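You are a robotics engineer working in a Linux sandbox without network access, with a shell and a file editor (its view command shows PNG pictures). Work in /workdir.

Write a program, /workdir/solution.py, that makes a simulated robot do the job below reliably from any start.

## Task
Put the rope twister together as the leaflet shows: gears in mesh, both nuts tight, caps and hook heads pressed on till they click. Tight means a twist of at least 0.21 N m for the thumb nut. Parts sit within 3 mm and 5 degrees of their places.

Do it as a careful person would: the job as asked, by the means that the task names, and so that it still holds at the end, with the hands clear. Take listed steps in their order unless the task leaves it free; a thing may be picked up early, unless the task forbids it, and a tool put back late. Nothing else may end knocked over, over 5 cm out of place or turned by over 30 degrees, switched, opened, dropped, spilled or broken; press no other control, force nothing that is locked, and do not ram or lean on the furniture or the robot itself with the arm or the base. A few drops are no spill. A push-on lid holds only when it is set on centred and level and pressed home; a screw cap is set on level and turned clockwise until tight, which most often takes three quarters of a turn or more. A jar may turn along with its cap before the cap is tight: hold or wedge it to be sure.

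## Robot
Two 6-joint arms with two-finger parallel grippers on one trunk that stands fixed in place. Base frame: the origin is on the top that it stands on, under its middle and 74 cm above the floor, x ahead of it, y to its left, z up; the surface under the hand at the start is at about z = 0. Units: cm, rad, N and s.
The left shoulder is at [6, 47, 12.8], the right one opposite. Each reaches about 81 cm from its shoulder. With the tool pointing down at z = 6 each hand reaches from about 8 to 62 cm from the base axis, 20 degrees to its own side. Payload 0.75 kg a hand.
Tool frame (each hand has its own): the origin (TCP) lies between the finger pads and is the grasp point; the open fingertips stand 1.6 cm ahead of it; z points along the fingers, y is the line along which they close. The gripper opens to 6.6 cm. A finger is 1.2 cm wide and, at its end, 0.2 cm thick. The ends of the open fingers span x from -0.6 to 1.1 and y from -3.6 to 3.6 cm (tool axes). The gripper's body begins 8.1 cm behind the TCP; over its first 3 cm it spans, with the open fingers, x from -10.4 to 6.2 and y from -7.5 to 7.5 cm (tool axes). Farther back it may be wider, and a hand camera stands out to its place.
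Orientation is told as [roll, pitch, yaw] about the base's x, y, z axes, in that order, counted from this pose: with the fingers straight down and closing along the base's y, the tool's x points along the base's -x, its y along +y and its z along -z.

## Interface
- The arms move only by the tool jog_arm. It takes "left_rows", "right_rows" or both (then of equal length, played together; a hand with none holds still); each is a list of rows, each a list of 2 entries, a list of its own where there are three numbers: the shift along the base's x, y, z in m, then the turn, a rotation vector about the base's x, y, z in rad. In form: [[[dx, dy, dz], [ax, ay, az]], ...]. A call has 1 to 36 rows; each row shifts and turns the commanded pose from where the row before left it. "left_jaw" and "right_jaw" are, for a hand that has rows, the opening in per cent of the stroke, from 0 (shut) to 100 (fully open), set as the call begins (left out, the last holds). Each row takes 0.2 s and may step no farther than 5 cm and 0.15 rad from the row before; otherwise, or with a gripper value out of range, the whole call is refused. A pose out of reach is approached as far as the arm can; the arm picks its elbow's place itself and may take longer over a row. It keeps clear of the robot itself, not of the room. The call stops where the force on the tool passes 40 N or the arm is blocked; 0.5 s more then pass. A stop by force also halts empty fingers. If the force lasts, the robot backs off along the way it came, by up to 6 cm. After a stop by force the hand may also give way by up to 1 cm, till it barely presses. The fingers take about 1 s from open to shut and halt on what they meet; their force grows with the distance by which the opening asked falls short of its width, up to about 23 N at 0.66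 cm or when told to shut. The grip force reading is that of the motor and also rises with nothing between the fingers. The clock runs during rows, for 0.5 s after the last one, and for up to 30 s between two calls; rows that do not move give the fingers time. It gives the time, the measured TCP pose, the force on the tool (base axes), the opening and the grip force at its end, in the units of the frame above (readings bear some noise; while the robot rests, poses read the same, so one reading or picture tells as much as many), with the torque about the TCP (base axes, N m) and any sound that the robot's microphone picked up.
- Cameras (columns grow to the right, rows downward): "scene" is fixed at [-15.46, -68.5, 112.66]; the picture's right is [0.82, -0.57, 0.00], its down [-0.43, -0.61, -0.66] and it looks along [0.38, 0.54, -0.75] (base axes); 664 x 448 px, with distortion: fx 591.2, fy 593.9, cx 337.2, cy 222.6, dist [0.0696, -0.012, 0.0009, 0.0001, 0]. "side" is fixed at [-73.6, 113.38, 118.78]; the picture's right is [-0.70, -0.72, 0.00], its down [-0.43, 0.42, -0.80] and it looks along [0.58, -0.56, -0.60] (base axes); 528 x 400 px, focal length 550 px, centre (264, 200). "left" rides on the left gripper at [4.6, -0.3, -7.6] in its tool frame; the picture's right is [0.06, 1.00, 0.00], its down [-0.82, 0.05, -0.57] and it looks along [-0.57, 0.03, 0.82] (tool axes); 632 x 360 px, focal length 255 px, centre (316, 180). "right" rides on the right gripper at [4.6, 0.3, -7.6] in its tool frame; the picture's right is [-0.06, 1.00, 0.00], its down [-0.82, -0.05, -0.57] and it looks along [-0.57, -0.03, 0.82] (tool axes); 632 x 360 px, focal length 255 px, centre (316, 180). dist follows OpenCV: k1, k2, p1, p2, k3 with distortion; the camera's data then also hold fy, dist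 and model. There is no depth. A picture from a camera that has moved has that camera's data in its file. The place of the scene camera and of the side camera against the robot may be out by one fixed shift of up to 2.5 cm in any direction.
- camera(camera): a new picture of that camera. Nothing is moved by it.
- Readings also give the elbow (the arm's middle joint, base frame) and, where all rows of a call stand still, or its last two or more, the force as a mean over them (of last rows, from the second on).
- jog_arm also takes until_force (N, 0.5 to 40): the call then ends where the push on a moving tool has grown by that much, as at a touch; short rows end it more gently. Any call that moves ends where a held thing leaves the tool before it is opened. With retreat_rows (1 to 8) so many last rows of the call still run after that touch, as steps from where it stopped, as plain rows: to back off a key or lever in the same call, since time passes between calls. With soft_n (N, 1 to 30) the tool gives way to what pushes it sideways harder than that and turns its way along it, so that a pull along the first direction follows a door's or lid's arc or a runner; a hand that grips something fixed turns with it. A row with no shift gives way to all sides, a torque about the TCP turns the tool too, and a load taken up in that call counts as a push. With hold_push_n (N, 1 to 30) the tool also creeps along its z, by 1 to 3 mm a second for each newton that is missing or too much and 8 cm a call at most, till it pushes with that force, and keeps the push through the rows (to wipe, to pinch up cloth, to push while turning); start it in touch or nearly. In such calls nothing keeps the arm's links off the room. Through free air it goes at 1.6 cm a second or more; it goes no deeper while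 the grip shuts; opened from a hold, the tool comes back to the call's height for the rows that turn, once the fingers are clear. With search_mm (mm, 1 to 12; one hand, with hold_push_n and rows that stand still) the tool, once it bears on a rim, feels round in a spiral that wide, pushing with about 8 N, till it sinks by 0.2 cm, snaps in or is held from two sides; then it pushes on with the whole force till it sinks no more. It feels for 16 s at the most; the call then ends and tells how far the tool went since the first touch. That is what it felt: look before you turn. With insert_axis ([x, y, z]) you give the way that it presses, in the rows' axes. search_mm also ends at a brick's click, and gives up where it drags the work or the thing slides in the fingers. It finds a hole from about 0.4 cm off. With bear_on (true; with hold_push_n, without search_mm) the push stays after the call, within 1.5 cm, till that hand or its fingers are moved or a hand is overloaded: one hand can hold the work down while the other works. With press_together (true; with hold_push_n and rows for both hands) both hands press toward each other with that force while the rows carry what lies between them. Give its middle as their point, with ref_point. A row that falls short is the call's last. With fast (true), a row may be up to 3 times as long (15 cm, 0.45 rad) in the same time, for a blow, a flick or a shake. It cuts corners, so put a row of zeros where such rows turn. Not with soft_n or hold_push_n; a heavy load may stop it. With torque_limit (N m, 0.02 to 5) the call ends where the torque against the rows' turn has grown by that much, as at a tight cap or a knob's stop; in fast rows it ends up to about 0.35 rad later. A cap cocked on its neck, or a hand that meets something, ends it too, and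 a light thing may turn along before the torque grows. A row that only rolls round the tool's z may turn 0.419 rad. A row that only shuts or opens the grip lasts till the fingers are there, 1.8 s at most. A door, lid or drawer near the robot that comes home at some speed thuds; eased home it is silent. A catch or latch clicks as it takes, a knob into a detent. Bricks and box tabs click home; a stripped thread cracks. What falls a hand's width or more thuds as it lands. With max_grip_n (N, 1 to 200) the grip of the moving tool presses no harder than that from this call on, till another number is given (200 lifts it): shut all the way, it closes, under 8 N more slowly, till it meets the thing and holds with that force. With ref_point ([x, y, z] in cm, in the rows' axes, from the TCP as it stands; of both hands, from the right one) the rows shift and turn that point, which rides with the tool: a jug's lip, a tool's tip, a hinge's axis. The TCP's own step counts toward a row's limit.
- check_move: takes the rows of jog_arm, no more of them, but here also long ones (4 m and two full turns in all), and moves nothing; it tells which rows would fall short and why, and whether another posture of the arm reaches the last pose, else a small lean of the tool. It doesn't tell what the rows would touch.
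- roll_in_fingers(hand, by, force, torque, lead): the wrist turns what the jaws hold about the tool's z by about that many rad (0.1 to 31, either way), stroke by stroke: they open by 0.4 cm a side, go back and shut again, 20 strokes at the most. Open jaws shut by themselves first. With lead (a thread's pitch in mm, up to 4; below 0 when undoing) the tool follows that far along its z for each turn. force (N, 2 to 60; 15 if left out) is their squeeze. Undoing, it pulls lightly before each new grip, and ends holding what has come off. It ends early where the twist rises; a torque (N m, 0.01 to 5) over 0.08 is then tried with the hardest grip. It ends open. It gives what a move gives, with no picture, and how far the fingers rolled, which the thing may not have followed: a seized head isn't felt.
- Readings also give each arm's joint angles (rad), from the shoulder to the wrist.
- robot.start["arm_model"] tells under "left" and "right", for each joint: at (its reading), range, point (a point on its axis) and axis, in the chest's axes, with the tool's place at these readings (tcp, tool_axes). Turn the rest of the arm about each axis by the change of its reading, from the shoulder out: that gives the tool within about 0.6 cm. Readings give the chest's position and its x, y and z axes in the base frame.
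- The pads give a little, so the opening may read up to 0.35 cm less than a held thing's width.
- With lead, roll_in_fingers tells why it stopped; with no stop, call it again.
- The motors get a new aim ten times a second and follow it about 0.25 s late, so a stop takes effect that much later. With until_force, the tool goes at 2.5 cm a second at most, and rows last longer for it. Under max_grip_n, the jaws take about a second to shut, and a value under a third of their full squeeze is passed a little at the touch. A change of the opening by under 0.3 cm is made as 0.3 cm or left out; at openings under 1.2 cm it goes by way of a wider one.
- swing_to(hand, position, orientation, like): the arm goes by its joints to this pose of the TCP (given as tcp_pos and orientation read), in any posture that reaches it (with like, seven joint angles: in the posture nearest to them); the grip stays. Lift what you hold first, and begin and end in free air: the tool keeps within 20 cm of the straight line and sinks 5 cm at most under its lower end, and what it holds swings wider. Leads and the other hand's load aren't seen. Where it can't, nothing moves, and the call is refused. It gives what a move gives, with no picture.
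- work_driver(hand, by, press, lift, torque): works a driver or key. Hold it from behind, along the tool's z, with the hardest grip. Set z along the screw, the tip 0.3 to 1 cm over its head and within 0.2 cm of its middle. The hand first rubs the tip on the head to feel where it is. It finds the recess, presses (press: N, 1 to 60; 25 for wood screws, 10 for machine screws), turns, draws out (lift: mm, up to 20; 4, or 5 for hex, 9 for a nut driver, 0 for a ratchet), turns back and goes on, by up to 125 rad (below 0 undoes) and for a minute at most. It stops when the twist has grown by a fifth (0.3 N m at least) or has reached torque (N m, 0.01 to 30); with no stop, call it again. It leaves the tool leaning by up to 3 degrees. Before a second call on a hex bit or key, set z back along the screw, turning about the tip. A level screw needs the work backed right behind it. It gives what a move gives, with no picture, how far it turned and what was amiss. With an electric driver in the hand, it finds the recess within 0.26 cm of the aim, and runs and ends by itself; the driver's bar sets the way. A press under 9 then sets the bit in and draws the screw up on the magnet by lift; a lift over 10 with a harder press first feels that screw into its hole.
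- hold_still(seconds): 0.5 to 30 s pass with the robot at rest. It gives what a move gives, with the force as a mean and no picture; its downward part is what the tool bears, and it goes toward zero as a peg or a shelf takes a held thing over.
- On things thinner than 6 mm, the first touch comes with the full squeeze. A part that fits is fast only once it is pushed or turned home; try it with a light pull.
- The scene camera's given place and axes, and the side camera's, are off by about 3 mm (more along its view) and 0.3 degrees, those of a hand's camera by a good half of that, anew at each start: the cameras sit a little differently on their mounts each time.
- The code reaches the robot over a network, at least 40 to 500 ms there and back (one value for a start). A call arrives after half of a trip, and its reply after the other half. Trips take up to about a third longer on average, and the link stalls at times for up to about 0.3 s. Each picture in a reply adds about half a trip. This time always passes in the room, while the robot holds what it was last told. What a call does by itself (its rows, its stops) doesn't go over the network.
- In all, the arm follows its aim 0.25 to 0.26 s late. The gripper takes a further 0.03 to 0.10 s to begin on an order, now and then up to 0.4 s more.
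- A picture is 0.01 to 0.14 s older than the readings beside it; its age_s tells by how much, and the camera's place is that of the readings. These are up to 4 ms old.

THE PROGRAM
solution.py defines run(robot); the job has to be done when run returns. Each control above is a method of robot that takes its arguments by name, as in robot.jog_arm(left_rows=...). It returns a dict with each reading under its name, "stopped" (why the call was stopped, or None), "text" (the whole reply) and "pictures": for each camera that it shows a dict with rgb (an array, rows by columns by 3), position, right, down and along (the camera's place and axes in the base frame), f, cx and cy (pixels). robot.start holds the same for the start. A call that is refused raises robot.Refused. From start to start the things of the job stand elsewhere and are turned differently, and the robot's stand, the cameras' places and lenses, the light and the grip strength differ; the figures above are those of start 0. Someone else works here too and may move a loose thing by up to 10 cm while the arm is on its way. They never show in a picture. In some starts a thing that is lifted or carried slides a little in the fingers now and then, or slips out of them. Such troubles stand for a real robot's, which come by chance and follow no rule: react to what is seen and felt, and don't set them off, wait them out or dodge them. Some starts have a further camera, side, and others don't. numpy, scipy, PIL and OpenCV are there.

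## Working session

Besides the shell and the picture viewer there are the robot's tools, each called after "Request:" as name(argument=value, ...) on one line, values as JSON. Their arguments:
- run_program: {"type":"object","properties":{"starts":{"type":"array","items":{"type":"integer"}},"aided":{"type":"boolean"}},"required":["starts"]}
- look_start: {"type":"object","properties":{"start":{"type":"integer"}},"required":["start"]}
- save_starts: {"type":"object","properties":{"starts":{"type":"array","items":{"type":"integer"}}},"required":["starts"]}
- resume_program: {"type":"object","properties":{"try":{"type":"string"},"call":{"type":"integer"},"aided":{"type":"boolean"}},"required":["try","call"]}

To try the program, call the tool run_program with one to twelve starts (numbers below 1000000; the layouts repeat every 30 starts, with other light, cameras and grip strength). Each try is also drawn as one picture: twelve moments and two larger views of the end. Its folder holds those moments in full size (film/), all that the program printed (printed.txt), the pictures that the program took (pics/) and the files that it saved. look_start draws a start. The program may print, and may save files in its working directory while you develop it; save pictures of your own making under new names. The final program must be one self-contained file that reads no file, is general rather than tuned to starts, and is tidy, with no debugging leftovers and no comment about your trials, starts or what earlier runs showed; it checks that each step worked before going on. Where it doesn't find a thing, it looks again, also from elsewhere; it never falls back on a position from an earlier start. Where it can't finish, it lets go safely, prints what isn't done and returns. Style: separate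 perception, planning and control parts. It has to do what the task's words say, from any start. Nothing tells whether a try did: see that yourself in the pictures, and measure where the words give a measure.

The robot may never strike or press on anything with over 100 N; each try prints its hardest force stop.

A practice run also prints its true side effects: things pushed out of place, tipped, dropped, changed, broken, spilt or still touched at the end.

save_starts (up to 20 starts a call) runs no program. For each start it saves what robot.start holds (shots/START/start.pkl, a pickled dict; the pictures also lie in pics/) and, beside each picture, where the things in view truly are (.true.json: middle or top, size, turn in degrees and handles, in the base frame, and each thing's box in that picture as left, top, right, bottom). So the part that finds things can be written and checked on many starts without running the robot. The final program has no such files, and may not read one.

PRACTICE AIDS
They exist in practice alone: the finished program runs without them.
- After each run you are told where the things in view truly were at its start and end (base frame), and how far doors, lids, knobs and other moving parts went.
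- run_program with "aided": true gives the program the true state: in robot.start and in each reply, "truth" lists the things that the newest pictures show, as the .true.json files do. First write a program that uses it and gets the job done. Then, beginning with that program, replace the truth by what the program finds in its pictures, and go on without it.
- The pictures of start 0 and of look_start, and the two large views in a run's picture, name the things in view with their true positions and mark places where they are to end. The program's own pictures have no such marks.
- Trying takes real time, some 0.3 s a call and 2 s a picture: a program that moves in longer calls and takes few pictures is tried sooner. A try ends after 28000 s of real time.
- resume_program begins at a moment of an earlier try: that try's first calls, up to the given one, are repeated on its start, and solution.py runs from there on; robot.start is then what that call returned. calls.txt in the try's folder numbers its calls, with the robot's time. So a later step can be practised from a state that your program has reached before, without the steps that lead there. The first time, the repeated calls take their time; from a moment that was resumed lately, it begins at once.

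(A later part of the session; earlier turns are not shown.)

```bash
cd /workdir && cat src/h_plan.py src/m_arm.py
```

```text
# ======================================================================================
# Planning
# ======================================================================================

GRIP_CENTRE = np.array([0.3, 0.0, 1.63])
HEADINGS = np.arange(24) * np.pi / 12
LEANS = (0.0, 0.2, -0.2, 0.35, -0.35, 0.5, -0.5, 0.62, -0.62, 0.75)
OPENING_MARGIN, RELEASE_MARGIN = 1.6, 0.7
CRUISING_HEIGHTS, DROOP = (7.5, 10.5, 14.0), 0.25
OPEN_AIR = {"left": (26, 24), "right": (26, -14)}

# A view is the camera's distance and the hand's lean, spin and sideways lean; on the table, a spot comes first.
BASE_VIEWS = {
    "left": [(25, 0.45, 2.2), (22, 0.1, 1.5, 0.2), (21, 0, 0.7, -0.25), (19, 0, 0.6), (25, -0.2, 0),
             (21, 0.3, -0.3, 0.3), (19, 0, -0.6), (22, 0, -1.3), (24, 0.4, -2, -0.2)],
    "right": [(32, 0.3, 0), (26, 0.5, 0.4, 0.2), (28, 0.8, 1.6), (22, 0.7, 0), (26, 0.6, -0.9, -0.2), (27, 0.9, -2.2)]}
VIEWS_ROUND_BASE = [((0, 2), 31, 0, 0), ((0, -8), 32, 0.4, -2.4)]
TABLE_VIEWS = {
    "left": [((16, 10), 34, 0.4, -2.5), ((10, 29), 32, 0, -2.5), ((24, 44), 34, 0.1, -2.5), ((42, 40), 34, 0.35, -2.5),
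             ((38, 42), 32, -0.2, 0), ((20, 22), 32, -0.2, 0), ((46, 16), 34, 0.3, 0)],
    "right": [((14, -8), 34, 0.4, -2.5), ((30, -12), 34, 0.4, -2.5), ((42, -6), 34, 0.7, -2.5),
              ((50, -17), 34, 0.6, -2.5), ((56, -14), 34, 0.3, 0), ((60, -3), 36, 0.5, 0), ((34, -12), 32, 0, 0)]}


@dataclass(frozen=True, eq=False)
class Seat:
    """A part's place on the base, with the heights of its foot over the base's top: when it is
    home, when it meets its pin, and when it has slid on as far as it goes without force."""
    kind: Kind
    place: np.ndarray
    home: float
    entry: float
    rest: float


CENTRE = np.zeros(2)
SEATS = (Seat(CENTRE_GEAR, CENTRE, 0.0, AXLE_HEIGHT, 0.0),
         *(Seat(SMALL_GEAR, pin, 0.0, PIN_HEIGHT, 0.0) for pin in SHORT_PINS),
         Seat(CRANK_GEAR, CRANK_AXLE, 0.0, AXLE_HEIGHT, 0.0),
         *(Seat(SPACER, stud, 0.0, STUD_HEIGHT, 0.0) for stud in STUDS),
         Seat(HORSESHOE, CENTRE, 1.3, SMALL_GEAR.top, 1.3),
         *(Seat(NUT, stud, 2.3, STUD_HEIGHT, 3.0) for stud in STUDS),
         *(Seat(CAP, axle, 3.5, AXLE_HEIGHT, 3.9) for axle in (CENTRE, CRANK_AXLE)),
         *(Seat(HOOK, pin, 2.75, SMALL_GEAR.top, 3.3) for pin in SHORT_PINS))


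def seat_pose(seat, bench, yaw=0.0):
    return upright(*apply(bench.base, [*seat.place, seat.home]), yaw)


def hand_pose(position, heading, lean=0.0, spin=0.0, aside=0.0):
    """The fingers point down, lean out along the heading and aside of it, and are spun about their axis."""
    return pose(turn(UP * heading) @ turn([aside, -lean, 0]) @ turn(UP * spin) @ FINGERS_DOWN, position)


PARKS = {"left": hand_pose([28, 40, 22], -0.2), "right": hand_pose([30, -36, 22], 0.4)}
FINGER_VIEWS = {"left": hand_pose([24, 24, 22], -0.9), "right": hand_pose([24, -12, 22], 1.0)}
BASE_SEARCH = [(33, 15, 0), (34, 26, 0), (34, 4, 0), (22, 20, 0), (22, 6, 0)]


def viewpoint(arm, target, distance, lean, spin, aside=0.0):
    """The tool's pose from which the camera has the target in the free upper part of its picture."""
    mount = arm.calibration.mount()
    rotation = hand_pose(np.zeros(3), bearing(arm.chain.shoulder, target), lean, spin, aside)[:3, :3]
    return pose(rotation, target - rotation @ apply(mount, distance * unit(np.array([0, -0.2, 1]))))


def hold_at(point, spin, lean=0.0, centre=GRIP_CENTRE):
    """The tool's pose, in a part's frame, that has its fingertips at a point of the part."""
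    rotation = hand_pose(np.zeros(3), spin, lean)[:3, :3]
    return pose(rotation, point + UP * 0.5 * abs(np.sin(lean)) - rotation @ centre)


def hold_of(kind, spin, lean=0.0):
    """A nut is held on the axis of the wrist, so that the wrist can turn it."""
    return hold_at(kind.grip, spin, lean, GRIP_CENTRE * (kind is not NUT, 1, 1))


def spins_of(kind):
    """The headings of the hand, in a part's frame, at which the fingers can close on it."""
    if kind is CRANK_GEAR:
        return np.array([0, -0.25, 0.25, np.pi, np.pi - 0.25, np.pi + 0.25])
    if kind is NUT:
        return np.pi / 2 + np.arange(10) * np.pi / 5
    return np.array([-np.pi / 2, np.pi / 2]) if kind is HORSESHOE else HEADINGS


@lru_cache(maxsize=None)
def hand_points(opening):
    """Points on the outside of the fingers and the gripper's body, in the tool's frame."""
    sections = np.array([[1.63, 0.2, -0.2, 1.0], [0.8, 0.55, -0.45, 1.05], [0, 0.95, -0.7, 1.15], [-1, 1.4, -1.1, 1.35],
                         [-2, 1.85, -1.5, 1.55], [-3.5, 2.45, -2.0, 1.85], [-4.7, 4.2, -2.9, 2.9]])
    finger = np.array([[x, y, z] for z, thickness, back, front in sections
                       for x in (back, (back + front) / 2, front) for y in (0.15 * thickness, thickness)])
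    body = [[x, y, z] for z in (-8.1, -13) for x, reach in ((-10.4, 2.5), (-7, 2.5), (-3, 7.5), (0, 7.5), (3, 7.5))
            for y in (-reach, 0, reach)]
    return np.vstack([*on_fingers(finger, opening), body, [[6.2, y, -7.0] for y in (-1.5, 1.5)]])


class Room:
    """How far points are, sideways, from all that stands on the table and is about as high as they are."""

    HEADROOM = 0.2

    def __init__(self, bench, apart=None):
        heights = bench.ground.copy()
        things = [thing for thing in bench.loose + bench.fitted if thing is not apart]
        for shape, placed in [(BASE, bench.base)] + [(thing.kind.bulk, thing.pose) for thing in things]:
            for solid in shape.solids:
                corners = apply(placed, np.vstack([np.c_[solid.outline, np.full(len(solid.outline), z)]
                                                   for z in (solid.high, solid.low)]))
                cells = np.rint((corners[:, :2] - TableMap.CORNER) / TableMap.CELL * 16).astype(np.int32)[:, ::-1]
                outline = cells[:len(solid.outline)] if tilt_of(placed) < 0.2 else cv2.convexHull(cells.copy())
                mask = cv2.fillPoly(np.zeros(heights.shape, np.uint8), [np.ascontiguousarray(outline)], 1, shift=4)
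                heights = np.maximum(heights, mask * round(corners[:, 2].max(), 1))
        self.levels = np.unique(heights)
        taken = [(heights > level).astype(np.uint8) for level in self.levels]
        self.fields = np.array([np.clip(TableMap.CELL * signed_distance(mask), -9, 9) for mask in taken])

    def at(self, points):
        level = np.searchsorted(self.levels, points[..., 2] - self.HEADROOM, side="right") - 1
        return self.fields[(np.maximum(level, 0), *TableMap.cells(points[..., :2]))]

    def around(self, tool, opening):
        """The least room that the hand has at a pose; its body also has to stay off the table."""
        points = apply(tool, hand_points(round(opening, 1)))
        return min(self.at(points).min(), points[-32:, 2].min() - 1.5)


def body_gap(arm, tool):
    """How far the fingers' carriage stays from the ball round the arm's foot that the robot keeps clear."""
    carriage = [[x, y, -4.3] for x in (-2.5, 2.5) for y in np.linspace(-6.3, 6.3, 7)]
    return np.linalg.norm(apply(tool, carriage) - (*arm.calibration.footing(), 4.7), axis=1).min() - 12.1


def strain(arm, tool, room, opening, roll=0.0):
    """How awkward a pose is for an arm that wants its wrist near a roll; infinite if it is impossible."""
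    joints = arm.calibration.rough_solve(tool)
    stretch = arm.calibration.stretch(raised(tool, 6))
    space = -1 if joints is None or stretch > 0.985 else room.around(tool, opening)
    if stretch < 0.55:
        space = min(space, 2 * body_gap(arm, tool))
    if space < 0.1:
        return np.inf
    return 2.5 * max(1.3 - space, 0) ** 2 + 20 * max(stretch - 0.93, 0) + 0.06 * abs(joints[5] - roll)


@dataclass(eq=False)
class Grasp:
    """A way to pick a part up. With a spot, the part is only brought there, to be picked up again."""
    thing: Thing
    arm: "Arm"
    hold: np.ndarray
    cost: float
    spot: np.ndarray = None


def grasps(thing, arm, room, leans):
    kind, found = thing.kind, []
    for lean in leans:
        for spin in spins_of(kind):
            hold = hold_of(kind, spin, lean)
            cost = strain(arm, thing.pose @ hold, room, kind.width + OPENING_MARGIN) + abs(lean) + 0.3 * (lean < 0)
            found.append(Grasp(thing, arm, hold, cost + 2.0 * (kind is CRANK_GEAR and np.cos(spin) < 0)))
    return sorted((grasp for grasp in found if np.isfinite(grasp.cost)), key=lambda grasp: grasp.cost)


def plan_spot(kind, arm, hold, start, fitter, bench, room):
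    """The cost and the pose of a free place where an arm can set a part down for the fitting arm."""
    xy = TableMap.XY[::4, ::4].reshape(-1, 2)
    space = room.at(np.c_[xy, np.zeros(len(xy))]) - kind.shape.radius
    away = np.linalg.norm(xy - fitter.chain.shoulder[:2], axis=1)
    own = np.linalg.norm(xy - arm.chain.shoulder[:2], axis=1) - arm.chain.hand_length * np.sin(tilt_of(-hold))
    costs = (0.3 * np.maximum(3.5 - space, 0) ** 2 + 0.015 * np.linalg.norm(xy - start, axis=1)
             + 0.015 * np.linalg.norm(xy - bench.base[:2, 3], axis=1) + 0.1 * np.maximum(np.maximum(away, own) - 50, 0))
    costs[(space < 1.4) | (away > 54.5) | (own > 55) | (away < 22) | ~bench.bare[TableMap.cells(xy)]] = np.inf
    for i in np.argsort(costs)[:40]:
        yaws = bearing(arm.chain.shoulder, xy[i]) - heading_of(hold) + HEADINGS
        places = [upright(*xy[i], 0, yaw) for yaw in yaws] * np.isfinite(costs[i]).item()
        strains = [strain(arm, place @ hold, room, kind.width + OPENING_MARGIN) for place in places]
        for j in np.argsort(strains)[:4]:
            onward = grasps(Thing(kind, places[j]), fitter, room, (0.0,)) if strains[j] < 1.5 else []
            if onward and onward[0].cost < 1.5:
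                return costs[i] + strains[j] + onward[0].cost, places[j]
    return np.inf, None


def plan_grasp(seat, thing, fitter, helper, bench, shunned=()):
    """The best way to get a part to its seat, or None. Shunned are the hand's poses that did not work."""
    room = Room(bench, thing)

    def fresh(options):
        return [option for option in options if not any(
            norm(difference(thing.pose @ option.hold, tool) * (1, 1, 1, 4, 4, 2)) < 1 for tool in shunned)]
    direct = next((option for option in fresh(grasps(thing, fitter, room, (0.0,)))
                   if plan_seating(seat, option.hold, fitter, bench, room) is not None), None)
    if direct and direct.cost < 1.2:
        return direct
    best = direct
    for arm in (helper, fitter):
        options = fresh(grasps(thing, arm, room, LEANS))
        for option in {round(tilt_of(option.hold), 2): option for option in options[::-1]}.values():
            if best is None or option.cost + 1 < best.cost:
                cost, spot = plan_spot(thing.kind, arm, option.hold, thing.xy, fitter, bench, room)
                if spot is not None and (best is None or option.cost + cost + 1 < best.cost):
                    best = Grasp(thing, arm, option.hold, option.cost + cost + 1, spot)
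    return best


def plan_escape(thing, arm, room):
    """The shift that gets a part out from under the rim of an arm's foot before it is lifted."""
    outline = apply(thing.pose, [(*xy, 0) for solid in thing.kind.shape.solids for xy in solid.outline])
    away = outline[:, :2] - arm.calibration.footing()
    nearest = away[np.argmin(np.linalg.norm(away, axis=1))]
    if norm(nearest) > FOOT_RIM:
        return np.zeros(3)
    shifts = [np.r_[polar((FOOT_RIM + 0.5 - norm(nearest)) / np.cos(aside), bearing((0, 0), nearest) + aside), 0]
              for aside in (0, 0.4, -0.4, 0.8, -0.8)]
    return max(shifts, key=lambda shift: min(room.at(outline + shift).min(), 0.5))


def seat_yaws(seat, bench):
    """The yaws at which a part may go onto its seat: in mesh, and with the crank out of the way."""
    kind, along = seat.kind, yaw_of(bench.base)
    if kind is HORSESHOE:
        return [along + np.pi]
    if not kind.teeth or kind is CENTRE_GEAR:
        return HEADINGS
    centre_gear = bench.fitted_one(CENTRE_GEAR)
    towards = bearing(centre_gear.xy, apply(bench.base, [*seat.place, 0]))
    rolled = CENTRE_GEAR.teeth / kind.teeth * (yaw_of(centre_gear.pose) - towards)
    yaws = towards + np.pi - rolled + (np.arange(kind.teeth) + 0.5) * 2 * np.pi / kind.teeth
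    return yaws[np.abs(wrap(yaws - along)) < 0.45] if kind is CRANK_GEAR else yaws


def plan_seating(seat, hold, arm, bench, room):
    """The pose on its seat for a part that is held in this way, or None."""
    targets = [seat_pose(seat, bench, yaw) for yaw in seat_yaws(seat, bench)]
    roll = 2.5 if seat.kind is NUT else 0.0
    opening = seat.kind.width + RELEASE_MARGIN
    strains = [strain(arm, raised(target, 0.3) @ hold, room, opening, roll) for target in targets]
    return targets[np.argmin(strains)] if np.isfinite(min(strains)) else None


def plan_hover(seat, height, arm, bench, room, opening, headings=HEADINGS, roll=0.0):
    """The easiest upright pose of the hand with its fingertips at a height over a part's foot when it is home."""
    tools = [seat_pose(seat, bench) @ hold_at(UP * height, heading) for heading in headings]
    return min(tools, key=lambda tool: strain(arm, tool, room, opening, roll))


def pulled_in(arm, tool):
    """A pose, moved towards the arm's shoulder as far as is needed to reach it."""
    step = upright(*polar(0.5, bearing(tool[:3, 3], arm.chain.shoulder)))
    for _ in range(60):
        if arm.calibration.stretch(tool) < 0.985:
            break
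        tool = step @ tool
    return tool


def plan_route(arm, goal, room):
    """The poses that lead to a goal over all that stands on the table, with what the hand holds."""
    points, shoulder = hand_points(round(arm.opening, 1)), arm.chain.shoulder
    if arm.load:
        radius = arm.load.kind.shape.radius
        rim = np.c_[polar(radius, HEADINGS), np.full(len(HEADINGS), -DROOP * radius)]
        points = np.vstack([points, apply(arm.load.pose, rim)])

    def lifted(tool, height):
        return pulled_in(arm, raised(tool, max(height - apply(tool, points)[:, 2].min(), 0)))

    def swung(tool):
        swing = bearing(shoulder, OPEN_AIR[arm.hand]) - bearing(shoulder, tool[:3, 3])
        return pose(turn(UP * swing) @ tool[:3, :3], (*OPEN_AIR[arm.hand], tool[2, 3]))

    def clearance(route):
        corners = [arm.calibration.solve(tool) for tool in route]
        if any(joints is None for joints in corners):
            return -np.inf
        tools = [arm.calibration.tool(a + share * (b - a))
                 for a, b in zip(corners, corners[1:]) for share in np.linspace(0.05, 0.95, 14)]
        return min(room.at(apply(tool, points) - UP).min() for tool in tools)

    tried = []
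    for detour in (False, True):
        for height in CRUISING_HEIGHTS:
            first, last = lifted(arm.tool, height), lifted(goal, height)
            route = [first] + [swung(first), swung(last)] * detour + [last]
            tried.append((clearance(route), route + [goal]))
            if tried[-1][0] > 1.5:
                return tried[-1][1]
    return max(tried, key=lambda trial: trial[0])[1]


def survey_poses(arm, bench, room, round_number):
    """The poses from which an arm's camera sees its share of the table; they differ from round to round."""
    shift = polar(3.5 * (round_number > 0), 2.4 * round_number)
    views = TABLE_VIEWS[arm.hand]
    if arm.hand == "left":
        views = [(bench.base[:2, 3] + offset, *view) for offset, *view in VIEWS_ROUND_BASE] + views
    poses = [pulled_in(arm, viewpoint(arm, np.r_[xy + shift, 0], *view)) for xy, *view in views]
    return [tool for tool in poses if arm.calibration.solve(tool) is not None and room.around(tool, 6.6) > 1.5]


# ======================================================================================
# Control: one arm
# ======================================================================================

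class Trouble(Exception):
    """A step did not work out."""


class Arm:
    """Moves one arm to true poses and takes its pictures.

    Friction leaves each joint short of its command by up to its slack. Fine moves therefore end
    with a run-in that turns every joint the same way each time, so that what remains repeats."""

    SLACK, SLACK_PER_LOAD = np.array([0.004, 0.012, 0.009, 0.010, -0.007, 0.006]), 0.001
    LEAST_TURN = np.array([0.005, 0.035, 0.015, 0.014, 0.015, 0.012])
    RUN_IN = np.array([0.0, 0.2, 0.5, 0.9, 1.3, 1.7, 2.1])
    LIFTING = np.array([False, True, True, False, True, False])
    STROKE = 6.6

    def __init__(self, robot, hand):
        self.robot, self.hand = robot, hand
        self.chain = Chain(robot.start, hand)
        self.calibration = Calibration(self.chain, hand)
        self.load, self.clicks = None, 0
        self.note(robot.start)
        self.command = self.joints

    def note(self, reply):
        self.reply = reply
        self.joints = self.chain.read(reply, self.hand)
        self.opening = reply[self.hand + "_opening"]
        self.clicks += bool(re.search("heard:.*(snap|click)", reply["text"]))
        return reply

    @property
    def tool(self):
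        return self.calibration.tool(self.joints)

    def solve(self, goal):
        joints = self.calibration.solve(goal)
        if joints is None:
            raise Trouble(f"the {self.hand} arm cannot reach {np.round(goal[:3, 3])}")
        return joints

    def look(self):
        picture = Picture(self.robot.camera(camera=self.hand)["pictures"][self.hand], self.opening)
        picture.joints = self.joints
        self.calibration.locate(picture)
        return picture

    def play(self, path, opening=None, **options):
        """Commands the path's joints, one row each. Returns why the arm was stopped, or None."""
        if opening is not None:
            options[self.hand + "_jaw"] = float(np.clip(100 * opening / self.STROKE, 0, 100))
        for first in range(0, len(path), 36):
            tools = [self.chain.tool(joints) for joints in [self.command, *path[first:first + 36]]]
            steps = [difference(after, before) for before, after in zip(tools, tools[1:])]
            options[self.hand + "_rows"] = [[(step[:3] / 100).tolist(), step[3:].tolist()] for step in steps]
            try:
                stopped = self.note(self.robot.jog_arm(**options))["stopped"]
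            except self.robot.Refused as refusal:
                raise Trouble(f"a move of the {self.hand} arm was refused") from refusal
            short = stopped or "out of reach" in self.reply["text"]
            self.command = self.joints if short else path[first:first + 36][-1]
            if stopped:
                return stopped
        return None

    def paced(self, waypoints, pace):
        """Rows through the waypoints, no longer than the pace, that start and end gently."""
        corners = np.array([self.command, *waypoints])
        share = np.linspace(0, 1, 9)[1:, None]
        fine = np.vstack([corners[:1]] + [a + share * (b - a) for a, b in zip(corners, corners[1:])])
        tools = [self.chain.tool(joints) for joints in fine]
        steps = np.array([difference(after, before) for before, after in zip(tools, tools[1:])])
        lengths = np.maximum(np.linalg.norm(steps[:, :3], axis=1), 32 * np.linalg.norm(steps[:, 3:], axis=1))
        run = np.r_[0, np.cumsum(lengths + 1e-9)]
        count = int(run[-1] / pace) + 2
        rate = np.r_[0.5, np.ones(count - 1), 0.5]
        at = np.cumsum(rate) / rate.sum() * run[-1]
        return list(np.stack([np.interp(at, run, column) for column in fine.T], axis=1))

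    def travel(self, goals, pace=4.0, opening=None):
        """Goes through the poses, to within a centimetre or so."""
        waypoints = [self.solve(goal) for goal in goals]
        if self.play(self.paced(waypoints, pace), opening):
            raise Trouble(f"the {self.hand} arm was stopped on its way")
        self.command = self.near_joints(3.0)

    def near_joints(self, share):
        """The command, but no farther from the joints than a share of their slack."""
        reach = share * np.abs(self.slack(self.joints))
        return np.clip(self.command, self.joints - reach, self.joints + reach)

    def slack(self, joints):
        """How far each joint's command leads it in a run-in: as when the tool sinks, and so that swerves cancel."""
        motion, slack = self.chain.motion(joints), self.SLACK.copy()
        slack[1] += self.SLACK_PER_LOAD * self.chain.loads(joints)[0][1]
        slack[3] *= -1 if motion[:3, 0] @ motion[:3, 3] > 0 else 1
        return slack

    def line(self, start, offsets, joints):
        """The joints for the tool's pose moved by each offset in turn; they stay where it is out of reach."""
        path = [joints]
        for offset in offsets:
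            found = self.chain.solve(upright(*offset) @ start, path[-1], self.calibration.tool)
            path.append(path[-1] if found is None else found)
        return np.array(path[1:])

    def run_in(self, goal):
        joints = self.solve(goal)
        slack, path = self.slack(joints), self.line(goal, self.RUN_IN[:, None] * UP, joints)
        swerve = np.sign(slack) * np.maximum(self.LEAST_TURN - np.sign(slack) * (path[0] - path[-1]), 0)
        path -= swerve * np.clip(2 * self.RUN_IN / self.RUN_IN[-1] - 0.6, 0, 1)[:, None]
        if self.play(self.paced([path[-1] - slack], 2.0) + list(path[::-1] + slack)):
            raise Trouble(f"the {self.hand} arm was stopped near its goal")
        self.command = self.joints + slack

    def miss(self, goal):
        error = difference(goal, self.tool)
        return max(norm(error[:2]), abs(error[2]) / 2, 6 * norm(error[3:]))

    def settle(self, goal, tolerance):
        for _ in range(4):
            self.run_in(goal)
            if self.miss(goal) < tolerance:
                return

    def sink(self, depth, pace=0.35, **options):
        """Goes on straight down after a run-in. Returns why the arm was stopped, or None."""
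        slack = self.slack(self.joints)
        steps = np.linspace(0, depth, int(depth / pace) + 2)[1:]
        joints = self.command - slack
        return self.play(self.line(self.calibration.tool(joints), -steps[:, None] * UP, joints) + slack, **options)

    def descend(self, goal):
        """Sinks to a goal's height, with one more step if friction kept the hand short of it."""
        stopped = self.sink(self.tool[2, 3] - goal[2, 3], 0.6)
        short = self.tool[2, 3] - goal[2, 3]
        return self.sink(short) if not stopped and 0.15 < short < 1.0 else stopped

    def rise(self, height, pace=1.2):
        """Goes straight up from where the tool is, first taking up the slack of the joints that reverse."""
        slack = -self.slack(self.joints) * self.LIFTING
        steps = np.linspace(0, height, int(height / pace) + 2)
        if self.play(self.line(self.tool, steps[:, None] * UP, self.joints) + slack):
            raise Trouble(f"the {self.hand} arm was stopped as it rose")

    def glide(self, shift):
        """Goes slowly sideways from where the tool is."""
        path = self.line(self.tool, np.linspace(0, 1, int(norm(shift) / 0.3) + 2)[:, None] * shift, self.joints)
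        if self.play(path + np.sign(path[-1] - path[0]) * np.abs(self.slack(self.joints))):
            raise Trouble(f"the {self.hand} arm was stopped as it moved aside")

    def grip(self, opening):
        self.play([self.command], opening)

    def relax(self):
        """Stops pushing on whatever the hand bears against."""
        self.play(self.paced([self.near_joints(1.0)], 4.0))

    def roll(self, angle, pace, **options):
        """Turns the last joint alone to an angle. Returns why the arm was stopped, or None."""
        angles = np.linspace(self.command[5], angle, int(abs(angle - self.command[5]) / pace) + 2)[1:]
        return self.play([np.r_[self.command[:5], a] for a in angles], **options)

    @property
    def twist(self):
        """The torque with which the hand turns something clockwise."""
        return -np.dot(self.reply[self.hand + "_moment"], self.tool[:3, 2])

    @property
    def push(self):
        return -np.dot(self.reply[self.hand + "_force"], self.tool[:3, 2])

    @property
    def held(self):
        """The pose of the part in the fingers."""
        return self.tool @ self.load.pose

    def holds(self, kind):
        return -0.4 < self.opening - kind.width < 0.2
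```

```bash
cd /workdir && cat src/p_control.py
```

```text
# ======================================================================================
# Control: handling things
# ======================================================================================

class Handler:
    """Finds the parts, picks them up and sets them down, with one arm at work at a time."""

    def __init__(self, robot):
        self.fitter, self.helper = Arm(robot, "left"), Arm(robot, "right")
        self.bench = Bench()
        self.working, self.surveys, self.outdated = None, 0, True

    def look(self, arm):
        picture = arm.look()
        held = [(arm.load.kind.bulk, inverse(arm.load.mount) @ arm.load.pose)] if arm.load else []
        self.bench.sight_base(arm.calibration, picture, held)
        return picture

    def move(self, arm, goal, opening=None):
        if self.working not in (None, arm):
            self.park(self.working)
        self.working = arm
        arm.travel(plan_route(arm, pulled_in(arm, goal), Room(self.bench)), opening=opening)

    def park(self, arm):
        self.move(arm, PARKS[arm.hand])
        self.working = None

    def find_mount(self, arm):
        for turned in (0.0, -0.8, 0.8):
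            arm.travel([FINGER_VIEWS[arm.hand] @ upright(0, 0, 0, turned)])
            pictures = []
            for opening in (1.2, 3.0, arm.STROKE):
                arm.grip(opening)
                pictures.append(arm.look())
            if arm.calibration.learn_mount(pictures):
                return
        raise Trouble(f"the {arm.hand} camera does not show its fingers")

    def find_base(self, arm):
        for spot in BASE_SEARCH:
            arm.travel([viewpoint(arm, np.array(spot), 32, 0.6, 2.5)])
            if self.bench.find_base(arm.calibration, arm.look()):
                return
        raise Trouble("the base is not to be seen")

    def calibrate(self, arm):
        """Learns an arm's errors from pictures of the base, and returns these."""
        self.find_mount(arm)
        if self.bench.base is None:
            self.find_base(arm)
        pictures = []
        for view in BASE_VIEWS[arm.hand]:
            tool = viewpoint(arm, apply(self.bench.base, [2, 0, 0]), *view)
            if arm.calibration.solve(tool) is not None:
                arm.travel([tool])
                pictures.append(self.look(arm))
        if arm.calibration.count < 3:
            raise Trouble(f"the {arm.hand} camera cannot make out the base")
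        if arm is self.fitter:
            self.bench.base = arm.calibration.anchor() @ self.bench.base
        arm.travel([pulled_in(arm, raised(arm.tool, 6)), PARKS[arm.hand]])
        return [(arm, picture) for picture in pictures]

    def prepare(self):
        self.helper.travel([PARKS[self.helper.hand]])
        self.survey(self.calibrate(self.fitter) + self.calibrate(self.helper))

    def survey(self, taken=()):
        """Looks the whole table over for the parts that are still to be fitted."""
        bench, taken = self.bench, list(taken)
        for arm in (self.helper, self.fitter):
            for tool in survey_poses(arm, bench, Room(bench), self.surveys):
                self.move(arm, tool, arm.STROKE)
                taken.append((arm, self.look(arm)))
        for arm, picture in taken:
            arm.calibration.locate(picture)
        bench.take_stock([picture for _, picture in taken],
                         [arm.calibration.footing() for arm in (self.fitter, self.helper)])
        self.surveys, self.outdated = self.surveys + 1, False

    def lose(self, thing=None):
        if thing in self.bench.loose:
            self.bench.loose.remove(thing)
        self.outdated = True
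        return Trouble("a part is not where it should be")

    def watch_load(self, arm):
        """Takes a picture, and makes sure of the part in the fingers and of how it sits."""
        picture = self.look(arm)
        if not arm.holds(arm.load.kind) or not arm.load.follow(picture):
            raise self.lose()
        return picture

    def pick(self, grasp):
        """Picks a part up. Returns False, with nothing touched, if it has moved so that the grasp is in doubt."""
        thing, arm, kind = grasp.thing, grasp.arm, grasp.thing.kind
        planned, clear = thing.pose, kind.top - kind.grip[2] + 1.0
        self.move(arm, raised(planned @ grasp.hold, clear + 4), kind.width + OPENING_MARGIN)
        if not find_again(thing, self.look(arm), 3.0, self.bench.blockers):
            raise self.lose(thing)
        if norm(difference(thing.pose, planned) * (1, 1, 0, 0, 0, 4)) > 1.2:
            return False
        arm.run_in(raised(thing.pose @ grasp.hold, clear))
        above = self.look(arm)
        if not find_again(thing, above, 0.8, self.bench.blockers):
            raise self.lose(thing)
        if arm.miss(raised(thing.pose @ grasp.hold, clear)) > 0.15:
            arm.settle(raised(thing.pose @ grasp.hold, clear), 0.15)
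        stopped = arm.descend(thing.pose @ grasp.hold)
        fit, thing.pose = fit_pose(kind, [above, self.look(arm)], thing.pose, (0.3, 0.3, 0.1, 0.003, 0.003, 0.1),
                                   (4, 3, 2, 1.5, 1.5), self.bench.blockers)
        if fit.support < 0.5:
            raise self.lose(thing)
        if stopped or norm(difference(thing.pose @ grasp.hold, arm.tool)[:3] * (1, 1, 1.5)) > 0.6:
            raise Trouble(f"the fingers did not get round the {kind.name}")
        arm.grip(0)
        if not arm.holds(kind):
            raise Trouble(f"the fingers did not close on the {kind.name}")
        picture = self.look(arm)
        arm.load = Load(kind, inverse(arm.tool) @ pinched(thing, arm.tool, picture), picture, arm.calibration.mount())
        self.bench.loose.remove(thing)
        escape = plan_escape(thing, arm, Room(self.bench))
        if escape.any():
            arm.glide(escape)
        arm.rise(4)
        self.watch_load(arm)
        return True

    def let_go(self, arm, height=5.0):
        arm.relax()
        arm.grip(arm.opening + RELEASE_MARGIN + 0.15)
        arm.load = None
        arm.rise(height)

    def set_down(self, arm, spot):
        self.move(arm, raised(spot, 4) @ inverse(arm.load.pose))
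        self.watch_load(arm)
        arm.run_in(raised(spot, 1.2) @ inverse(arm.load.pose))
        if arm.sink(arm.held[2, 3] + 0.25) or arm.held[2, 3] > 0.7:
            self.bench.bare &= np.linalg.norm(TableMap.XY - spot[:2, 3], axis=-1) > 6
            self.outdated = True
            raise Trouble("something lies on the spot")
        self.bench.loose.append(Thing(arm.load.kind, upright(*arm.held[:2, 3], 0, yaw_of(arm.held))))
        self.let_go(arm)

    def fetch(self, seat, shunned):
        """Gets a part for a seat into the fitting hand, by way of a free spot if it lies awkwardly."""
        for _ in range(6):
            if self.outdated or not any(thing.kind is seat.kind for thing in self.bench.loose):
                self.survey()
            options = [plan_grasp(seat, thing, self.fitter, self.helper, self.bench, shunned)
                       for thing in self.bench.loose if thing.kind is seat.kind]
            grasp = min(filter(None, options), key=lambda option: option.cost, default=None)
            if grasp is None:
                self.outdated = True
                raise Trouble(f"no {seat.kind.name} is to be seen within reach")
            try:
                picked = self.pick(grasp)
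            except Trouble:
                shunned += [grasp.thing.pose @ grasp.hold] * (not self.outdated)
                raise
            if picked and grasp.spot is None:
                return
            if picked:
                self.set_down(grasp.arm, grasp.spot)
        raise Trouble(f"the {seat.kind.name} could not be brought to the fitting hand")

    def free_hand(self):
        """Leaves the working hand open and in the air, and what it held on the table."""
        arm = self.working
        if arm is None:
            return
        if arm.load and arm.holds(arm.load.kind):
            arm.relax()
            arm.rise(5)
            hold = inverse(arm.load.pose)
            spot = plan_spot(arm.load.kind, arm, hold, arm.tool[:2, 3], self.fitter, self.bench, Room(self.bench))[1]
            if spot is not None:
                try:
                    return self.set_down(arm, spot)
                except Trouble:
                    self.outdated = True
        self.let_go(arm)


# ======================================================================================
# Control: the assembly
# ======================================================================================

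class Assembler(Handler):
    """Puts the parts on their seats and fastens them."""

    STEPS, NUT_STEPS = 10, 28
    FEELERS = ((0, 0), (0, 0), (0.12, 0), (-0.12, 0), (0, 0.12), (0, -0.12))
    ROLL, NUT_OPENING, TIGHT, FIRM = 2.8, 4.5, 0.27, 0.33
    HARDEST_PUSH = 27.0

    def height(self):
        """The height of the held part's foot over the base's top."""
        return self.fitter.held[2, 3] - BASE_TOP

    def aim(self, seat, former=None):
        """The pose on its seat for the part as it is held now, turned like a former aim if there is one."""
        if former is not None and seat.kind.teeth and seat.kind is not CENTRE_GEAR:
            yaws = seat_yaws(seat, self.bench)
            return seat_pose(seat, self.bench, yaws[np.argmin(np.abs(wrap(yaws - yaw_of(former))))])
        target = former
        if target is None:
            target = plan_seating(seat, inverse(self.fitter.load.pose), self.fitter, self.bench, Room(self.bench))
        if target is None:
            raise Trouble(f"the {seat.kind.name} sits too badly in the fingers")
        return target

    def line_up(self, seat, target, feeler):
        """Brings the held part right over its pin, by sight. Returns the aim."""
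        arm = self.fitter
        for tries, gap in enumerate((1.5, 0.5, 0.5, 0.5, 0.5, 0.5)):
            over = upright(*feeler, seat.entry - seat.home + gap)
            arm.run_in(over @ target @ inverse(arm.load.pose))
            picture = self.watch_load(arm)
            if seat.kind in (SMALL_GEAR, CRANK_GEAR):
                follow_turn(self.bench.fitted_one(CENTRE_GEAR), picture, arm.load, self.bench)
            target = self.aim(seat, target)
            error = difference(over @ target, arm.held)
            if tries and max(norm(error[:2]), 4 * norm(error[3:])) < 0.06 + 0.015 * tries:
                break
        return target

    def lower(self, seat):
        """Slides the held part down its pin in stages. Returns whether it went all the way."""
        stages = [level for level in (seat.entry - 0.8, 0.5 * bool(seat.kind.teeth)) if level > seat.rest + 0.4]
        for level, slack in [(level, 0.4) for level in stages] + [(seat.rest - 0.3, 0.55)]:
            if self.fitter.sink(self.height() - level) or self.height() > level + slack:
                return False
        return True

    def put_on(self, seat, shunned):
        """Puts a part on its pin and lets go. Returns whether it needs no further fastening."""
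        arm = self.fitter
        self.fetch(seat, shunned)
        target = self.aim(seat)
        self.move(arm, raised(target, seat.entry - seat.home + 3.6) @ inverse(arm.load.pose))
        for feeler in self.FEELERS:
            target = self.line_up(seat, target, feeler)
            if self.lower(seat):
                break
            arm.relax()
            arm.rise(max(seat.entry + 1.5 - self.height(), 0.5))
        else:
            raise Trouble(f"the {seat.kind.name} does not go onto its pin")
        fast = seat.rest == seat.home or seat.kind is CAP and self.press()
        if seat.kind is NUT:
            arm.roll(-self.ROLL, 0.25, torque_limit=0.12)
        self.let_go(arm)
        return fast

    def press(self):
        """Pushes down harder and harder until something clicks. Returns whether it did."""
        arm, before = self.fitter, self.fitter.clicks
        for _ in range(12):
            if arm.sink(0.5) or arm.clicks > before or arm.push > self.HARDEST_PUSH:
                break
        return arm.clicks > before

    def press_on(self, seat, head, picture):
        """Presses a cap or a hook head home with the fingertips, which take a head's loop between them."""
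        arm, top = self.fitter, head[2, 3] - BASE_TOP - seat.home + seat.kind.shape.height
        headings = Wire().yaw(picture, head) + np.array([0, np.pi]) if seat.kind is HOOK else HEADINGS
        over = plan_hover(seat, top + 2.7, arm, self.bench, Room(self.bench), 1.5, headings)
        self.move(arm, raised(over, 2), 1.5)
        arm.settle(over, 0.1)
        arm.sink(2.3)
        arm.grip(0)
        clicked = arm.opening < 0.6 and self.press()
        arm.relax()
        arm.grip(1.5)
        arm.rise(4)
        return clicked

    def tighten(self):
        """Turns on in small steps, over a lobe if the fingers slip. Returns whether the nut bore a tight twist."""
        arm, borne = self.fitter, 0.0
        last = max(arm.command[5] - 0.85, -self.ROLL - 0.1)
        while borne < self.FIRM and arm.command[5] > last:
            before = arm.twist
            if arm.roll(arm.command[5] - 0.04, 0.02):
                break
            borne = max(borne, (before + arm.twist) / 2)
        return borne >= self.TIGHT

    def screw_on(self, nut, stroke):
        """Turns a nut down its stud by one stroke of the wrist. Returns whether it is tight."""
        arm = self.fitter
        arm.roll(self.ROLL - 0.2 * (stroke % 3), 0.4, opening=self.NUT_OPENING)
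        goal = hand_pose(nut[:3, 3] + UP * (NUT.grip[2] + 0.15 + GRIP_CENTRE[2]), heading_of(arm.tool))
        arm.settle(raised(goal, 2), 0.15)
        if not arm.descend(goal):
            arm.grip(0)
        if not arm.holds(NUT):
            raise Trouble("the fingers did not close on the thumb nut")
        tight = bool(arm.roll(-self.ROLL, 0.2, torque_limit=0.12)) and self.tighten()
        arm.relax()
        arm.grip(self.NUT_OPENING)
        arm.rise(5)
        return tight

    def inspect(self, seat):
        """The pose of the part on a seat's pin, or None if three views show none, and the last picture."""
        arm, lowest = self.fitter, seat_pose(seat, self.bench)
        for view in range(3):
            if view or self.working is not arm or not sees_from_above(arm, seat.kind, lowest):
                headings = HEADINGS[np.abs(wrap(HEADINGS - heading_of(arm.tool) - 2)) < 0.7] if view else HEADINGS
                over = plan_hover(seat, seat.kind.top + 3, arm, self.bench, Room(self.bench), arm.STROKE, headings)
                self.move(arm, over, arm.STROKE)
            picture = self.look(arm)
            seen = find_on_pin(seat.kind, picture, lowest, seat.entry - seat.home, self.bench.blockers)
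            if seen is not None or not self.bench.missing()[seat.kind]:
                break
        return seen, picture

    def fill(self, seat):
        """Works on a seat until a picture shows its part home. A nut has to prove tight twice."""
        kind, seen, picture, shunned, troubles, proofs = seat.kind, None, None, [], [], 0
        for step in range(self.NUT_STEPS if kind is NUT else self.STEPS):
            try:
                if seen is None:
                    fast = self.put_on(seat, shunned)
                else:
                    fast = self.screw_on(seen, step) if kind is NUT else self.press_on(seat, seen, picture)
            except Trouble as trouble:
                fast = seat.rest == seat.home
                troubles.append(trouble)
                self.free_hand()
            proofs = proofs + 1 if fast else 0
            seen, picture = self.inspect(seat)
            if seen is None:
                self.outdated |= self.bench.missing()[kind] > 0
            elif proofs > (kind is NUT) and seen[2, 3] - BASE_TOP < seat.home + 0.33:
                return self.bench.fitted.append(Thing(kind, seat_pose(seat, self.bench, yaw_of(seen))))
            elif seat.rest == seat.home or seen[2, 3] - BASE_TOP > seat.rest + 0.6:
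                self.bench.loose.append(Thing(kind, seen))
                seen = None
            if len(troubles) >= self.STEPS:
                break
        raise Trouble(f"the {kind.name} would not go home" + (f" ({troubles[-1]})" if troubles else ""))

    def assemble(self):
        self.prepare()
        for seat in SEATS:
            self.fill(seat)

    def withdraw(self):
        """Puts down whatever is held and takes the working hand away."""
        for _ in range(3):
            with suppress(Trouble):
                if self.working is not None:
                    self.free_hand()
                    self.park(self.working)


def run(robot):
    assembler = Assembler(robot)
    try:
        assembler.assemble()
    except Trouble as trouble:
        undone = [seat.kind.name for seat in SEATS[len(assembler.bench.fitted):]]
        print(f"Stopped: {trouble}. Not fitted: {', '.join(undone)}.")
    finally:
        assembler.withdraw()
```

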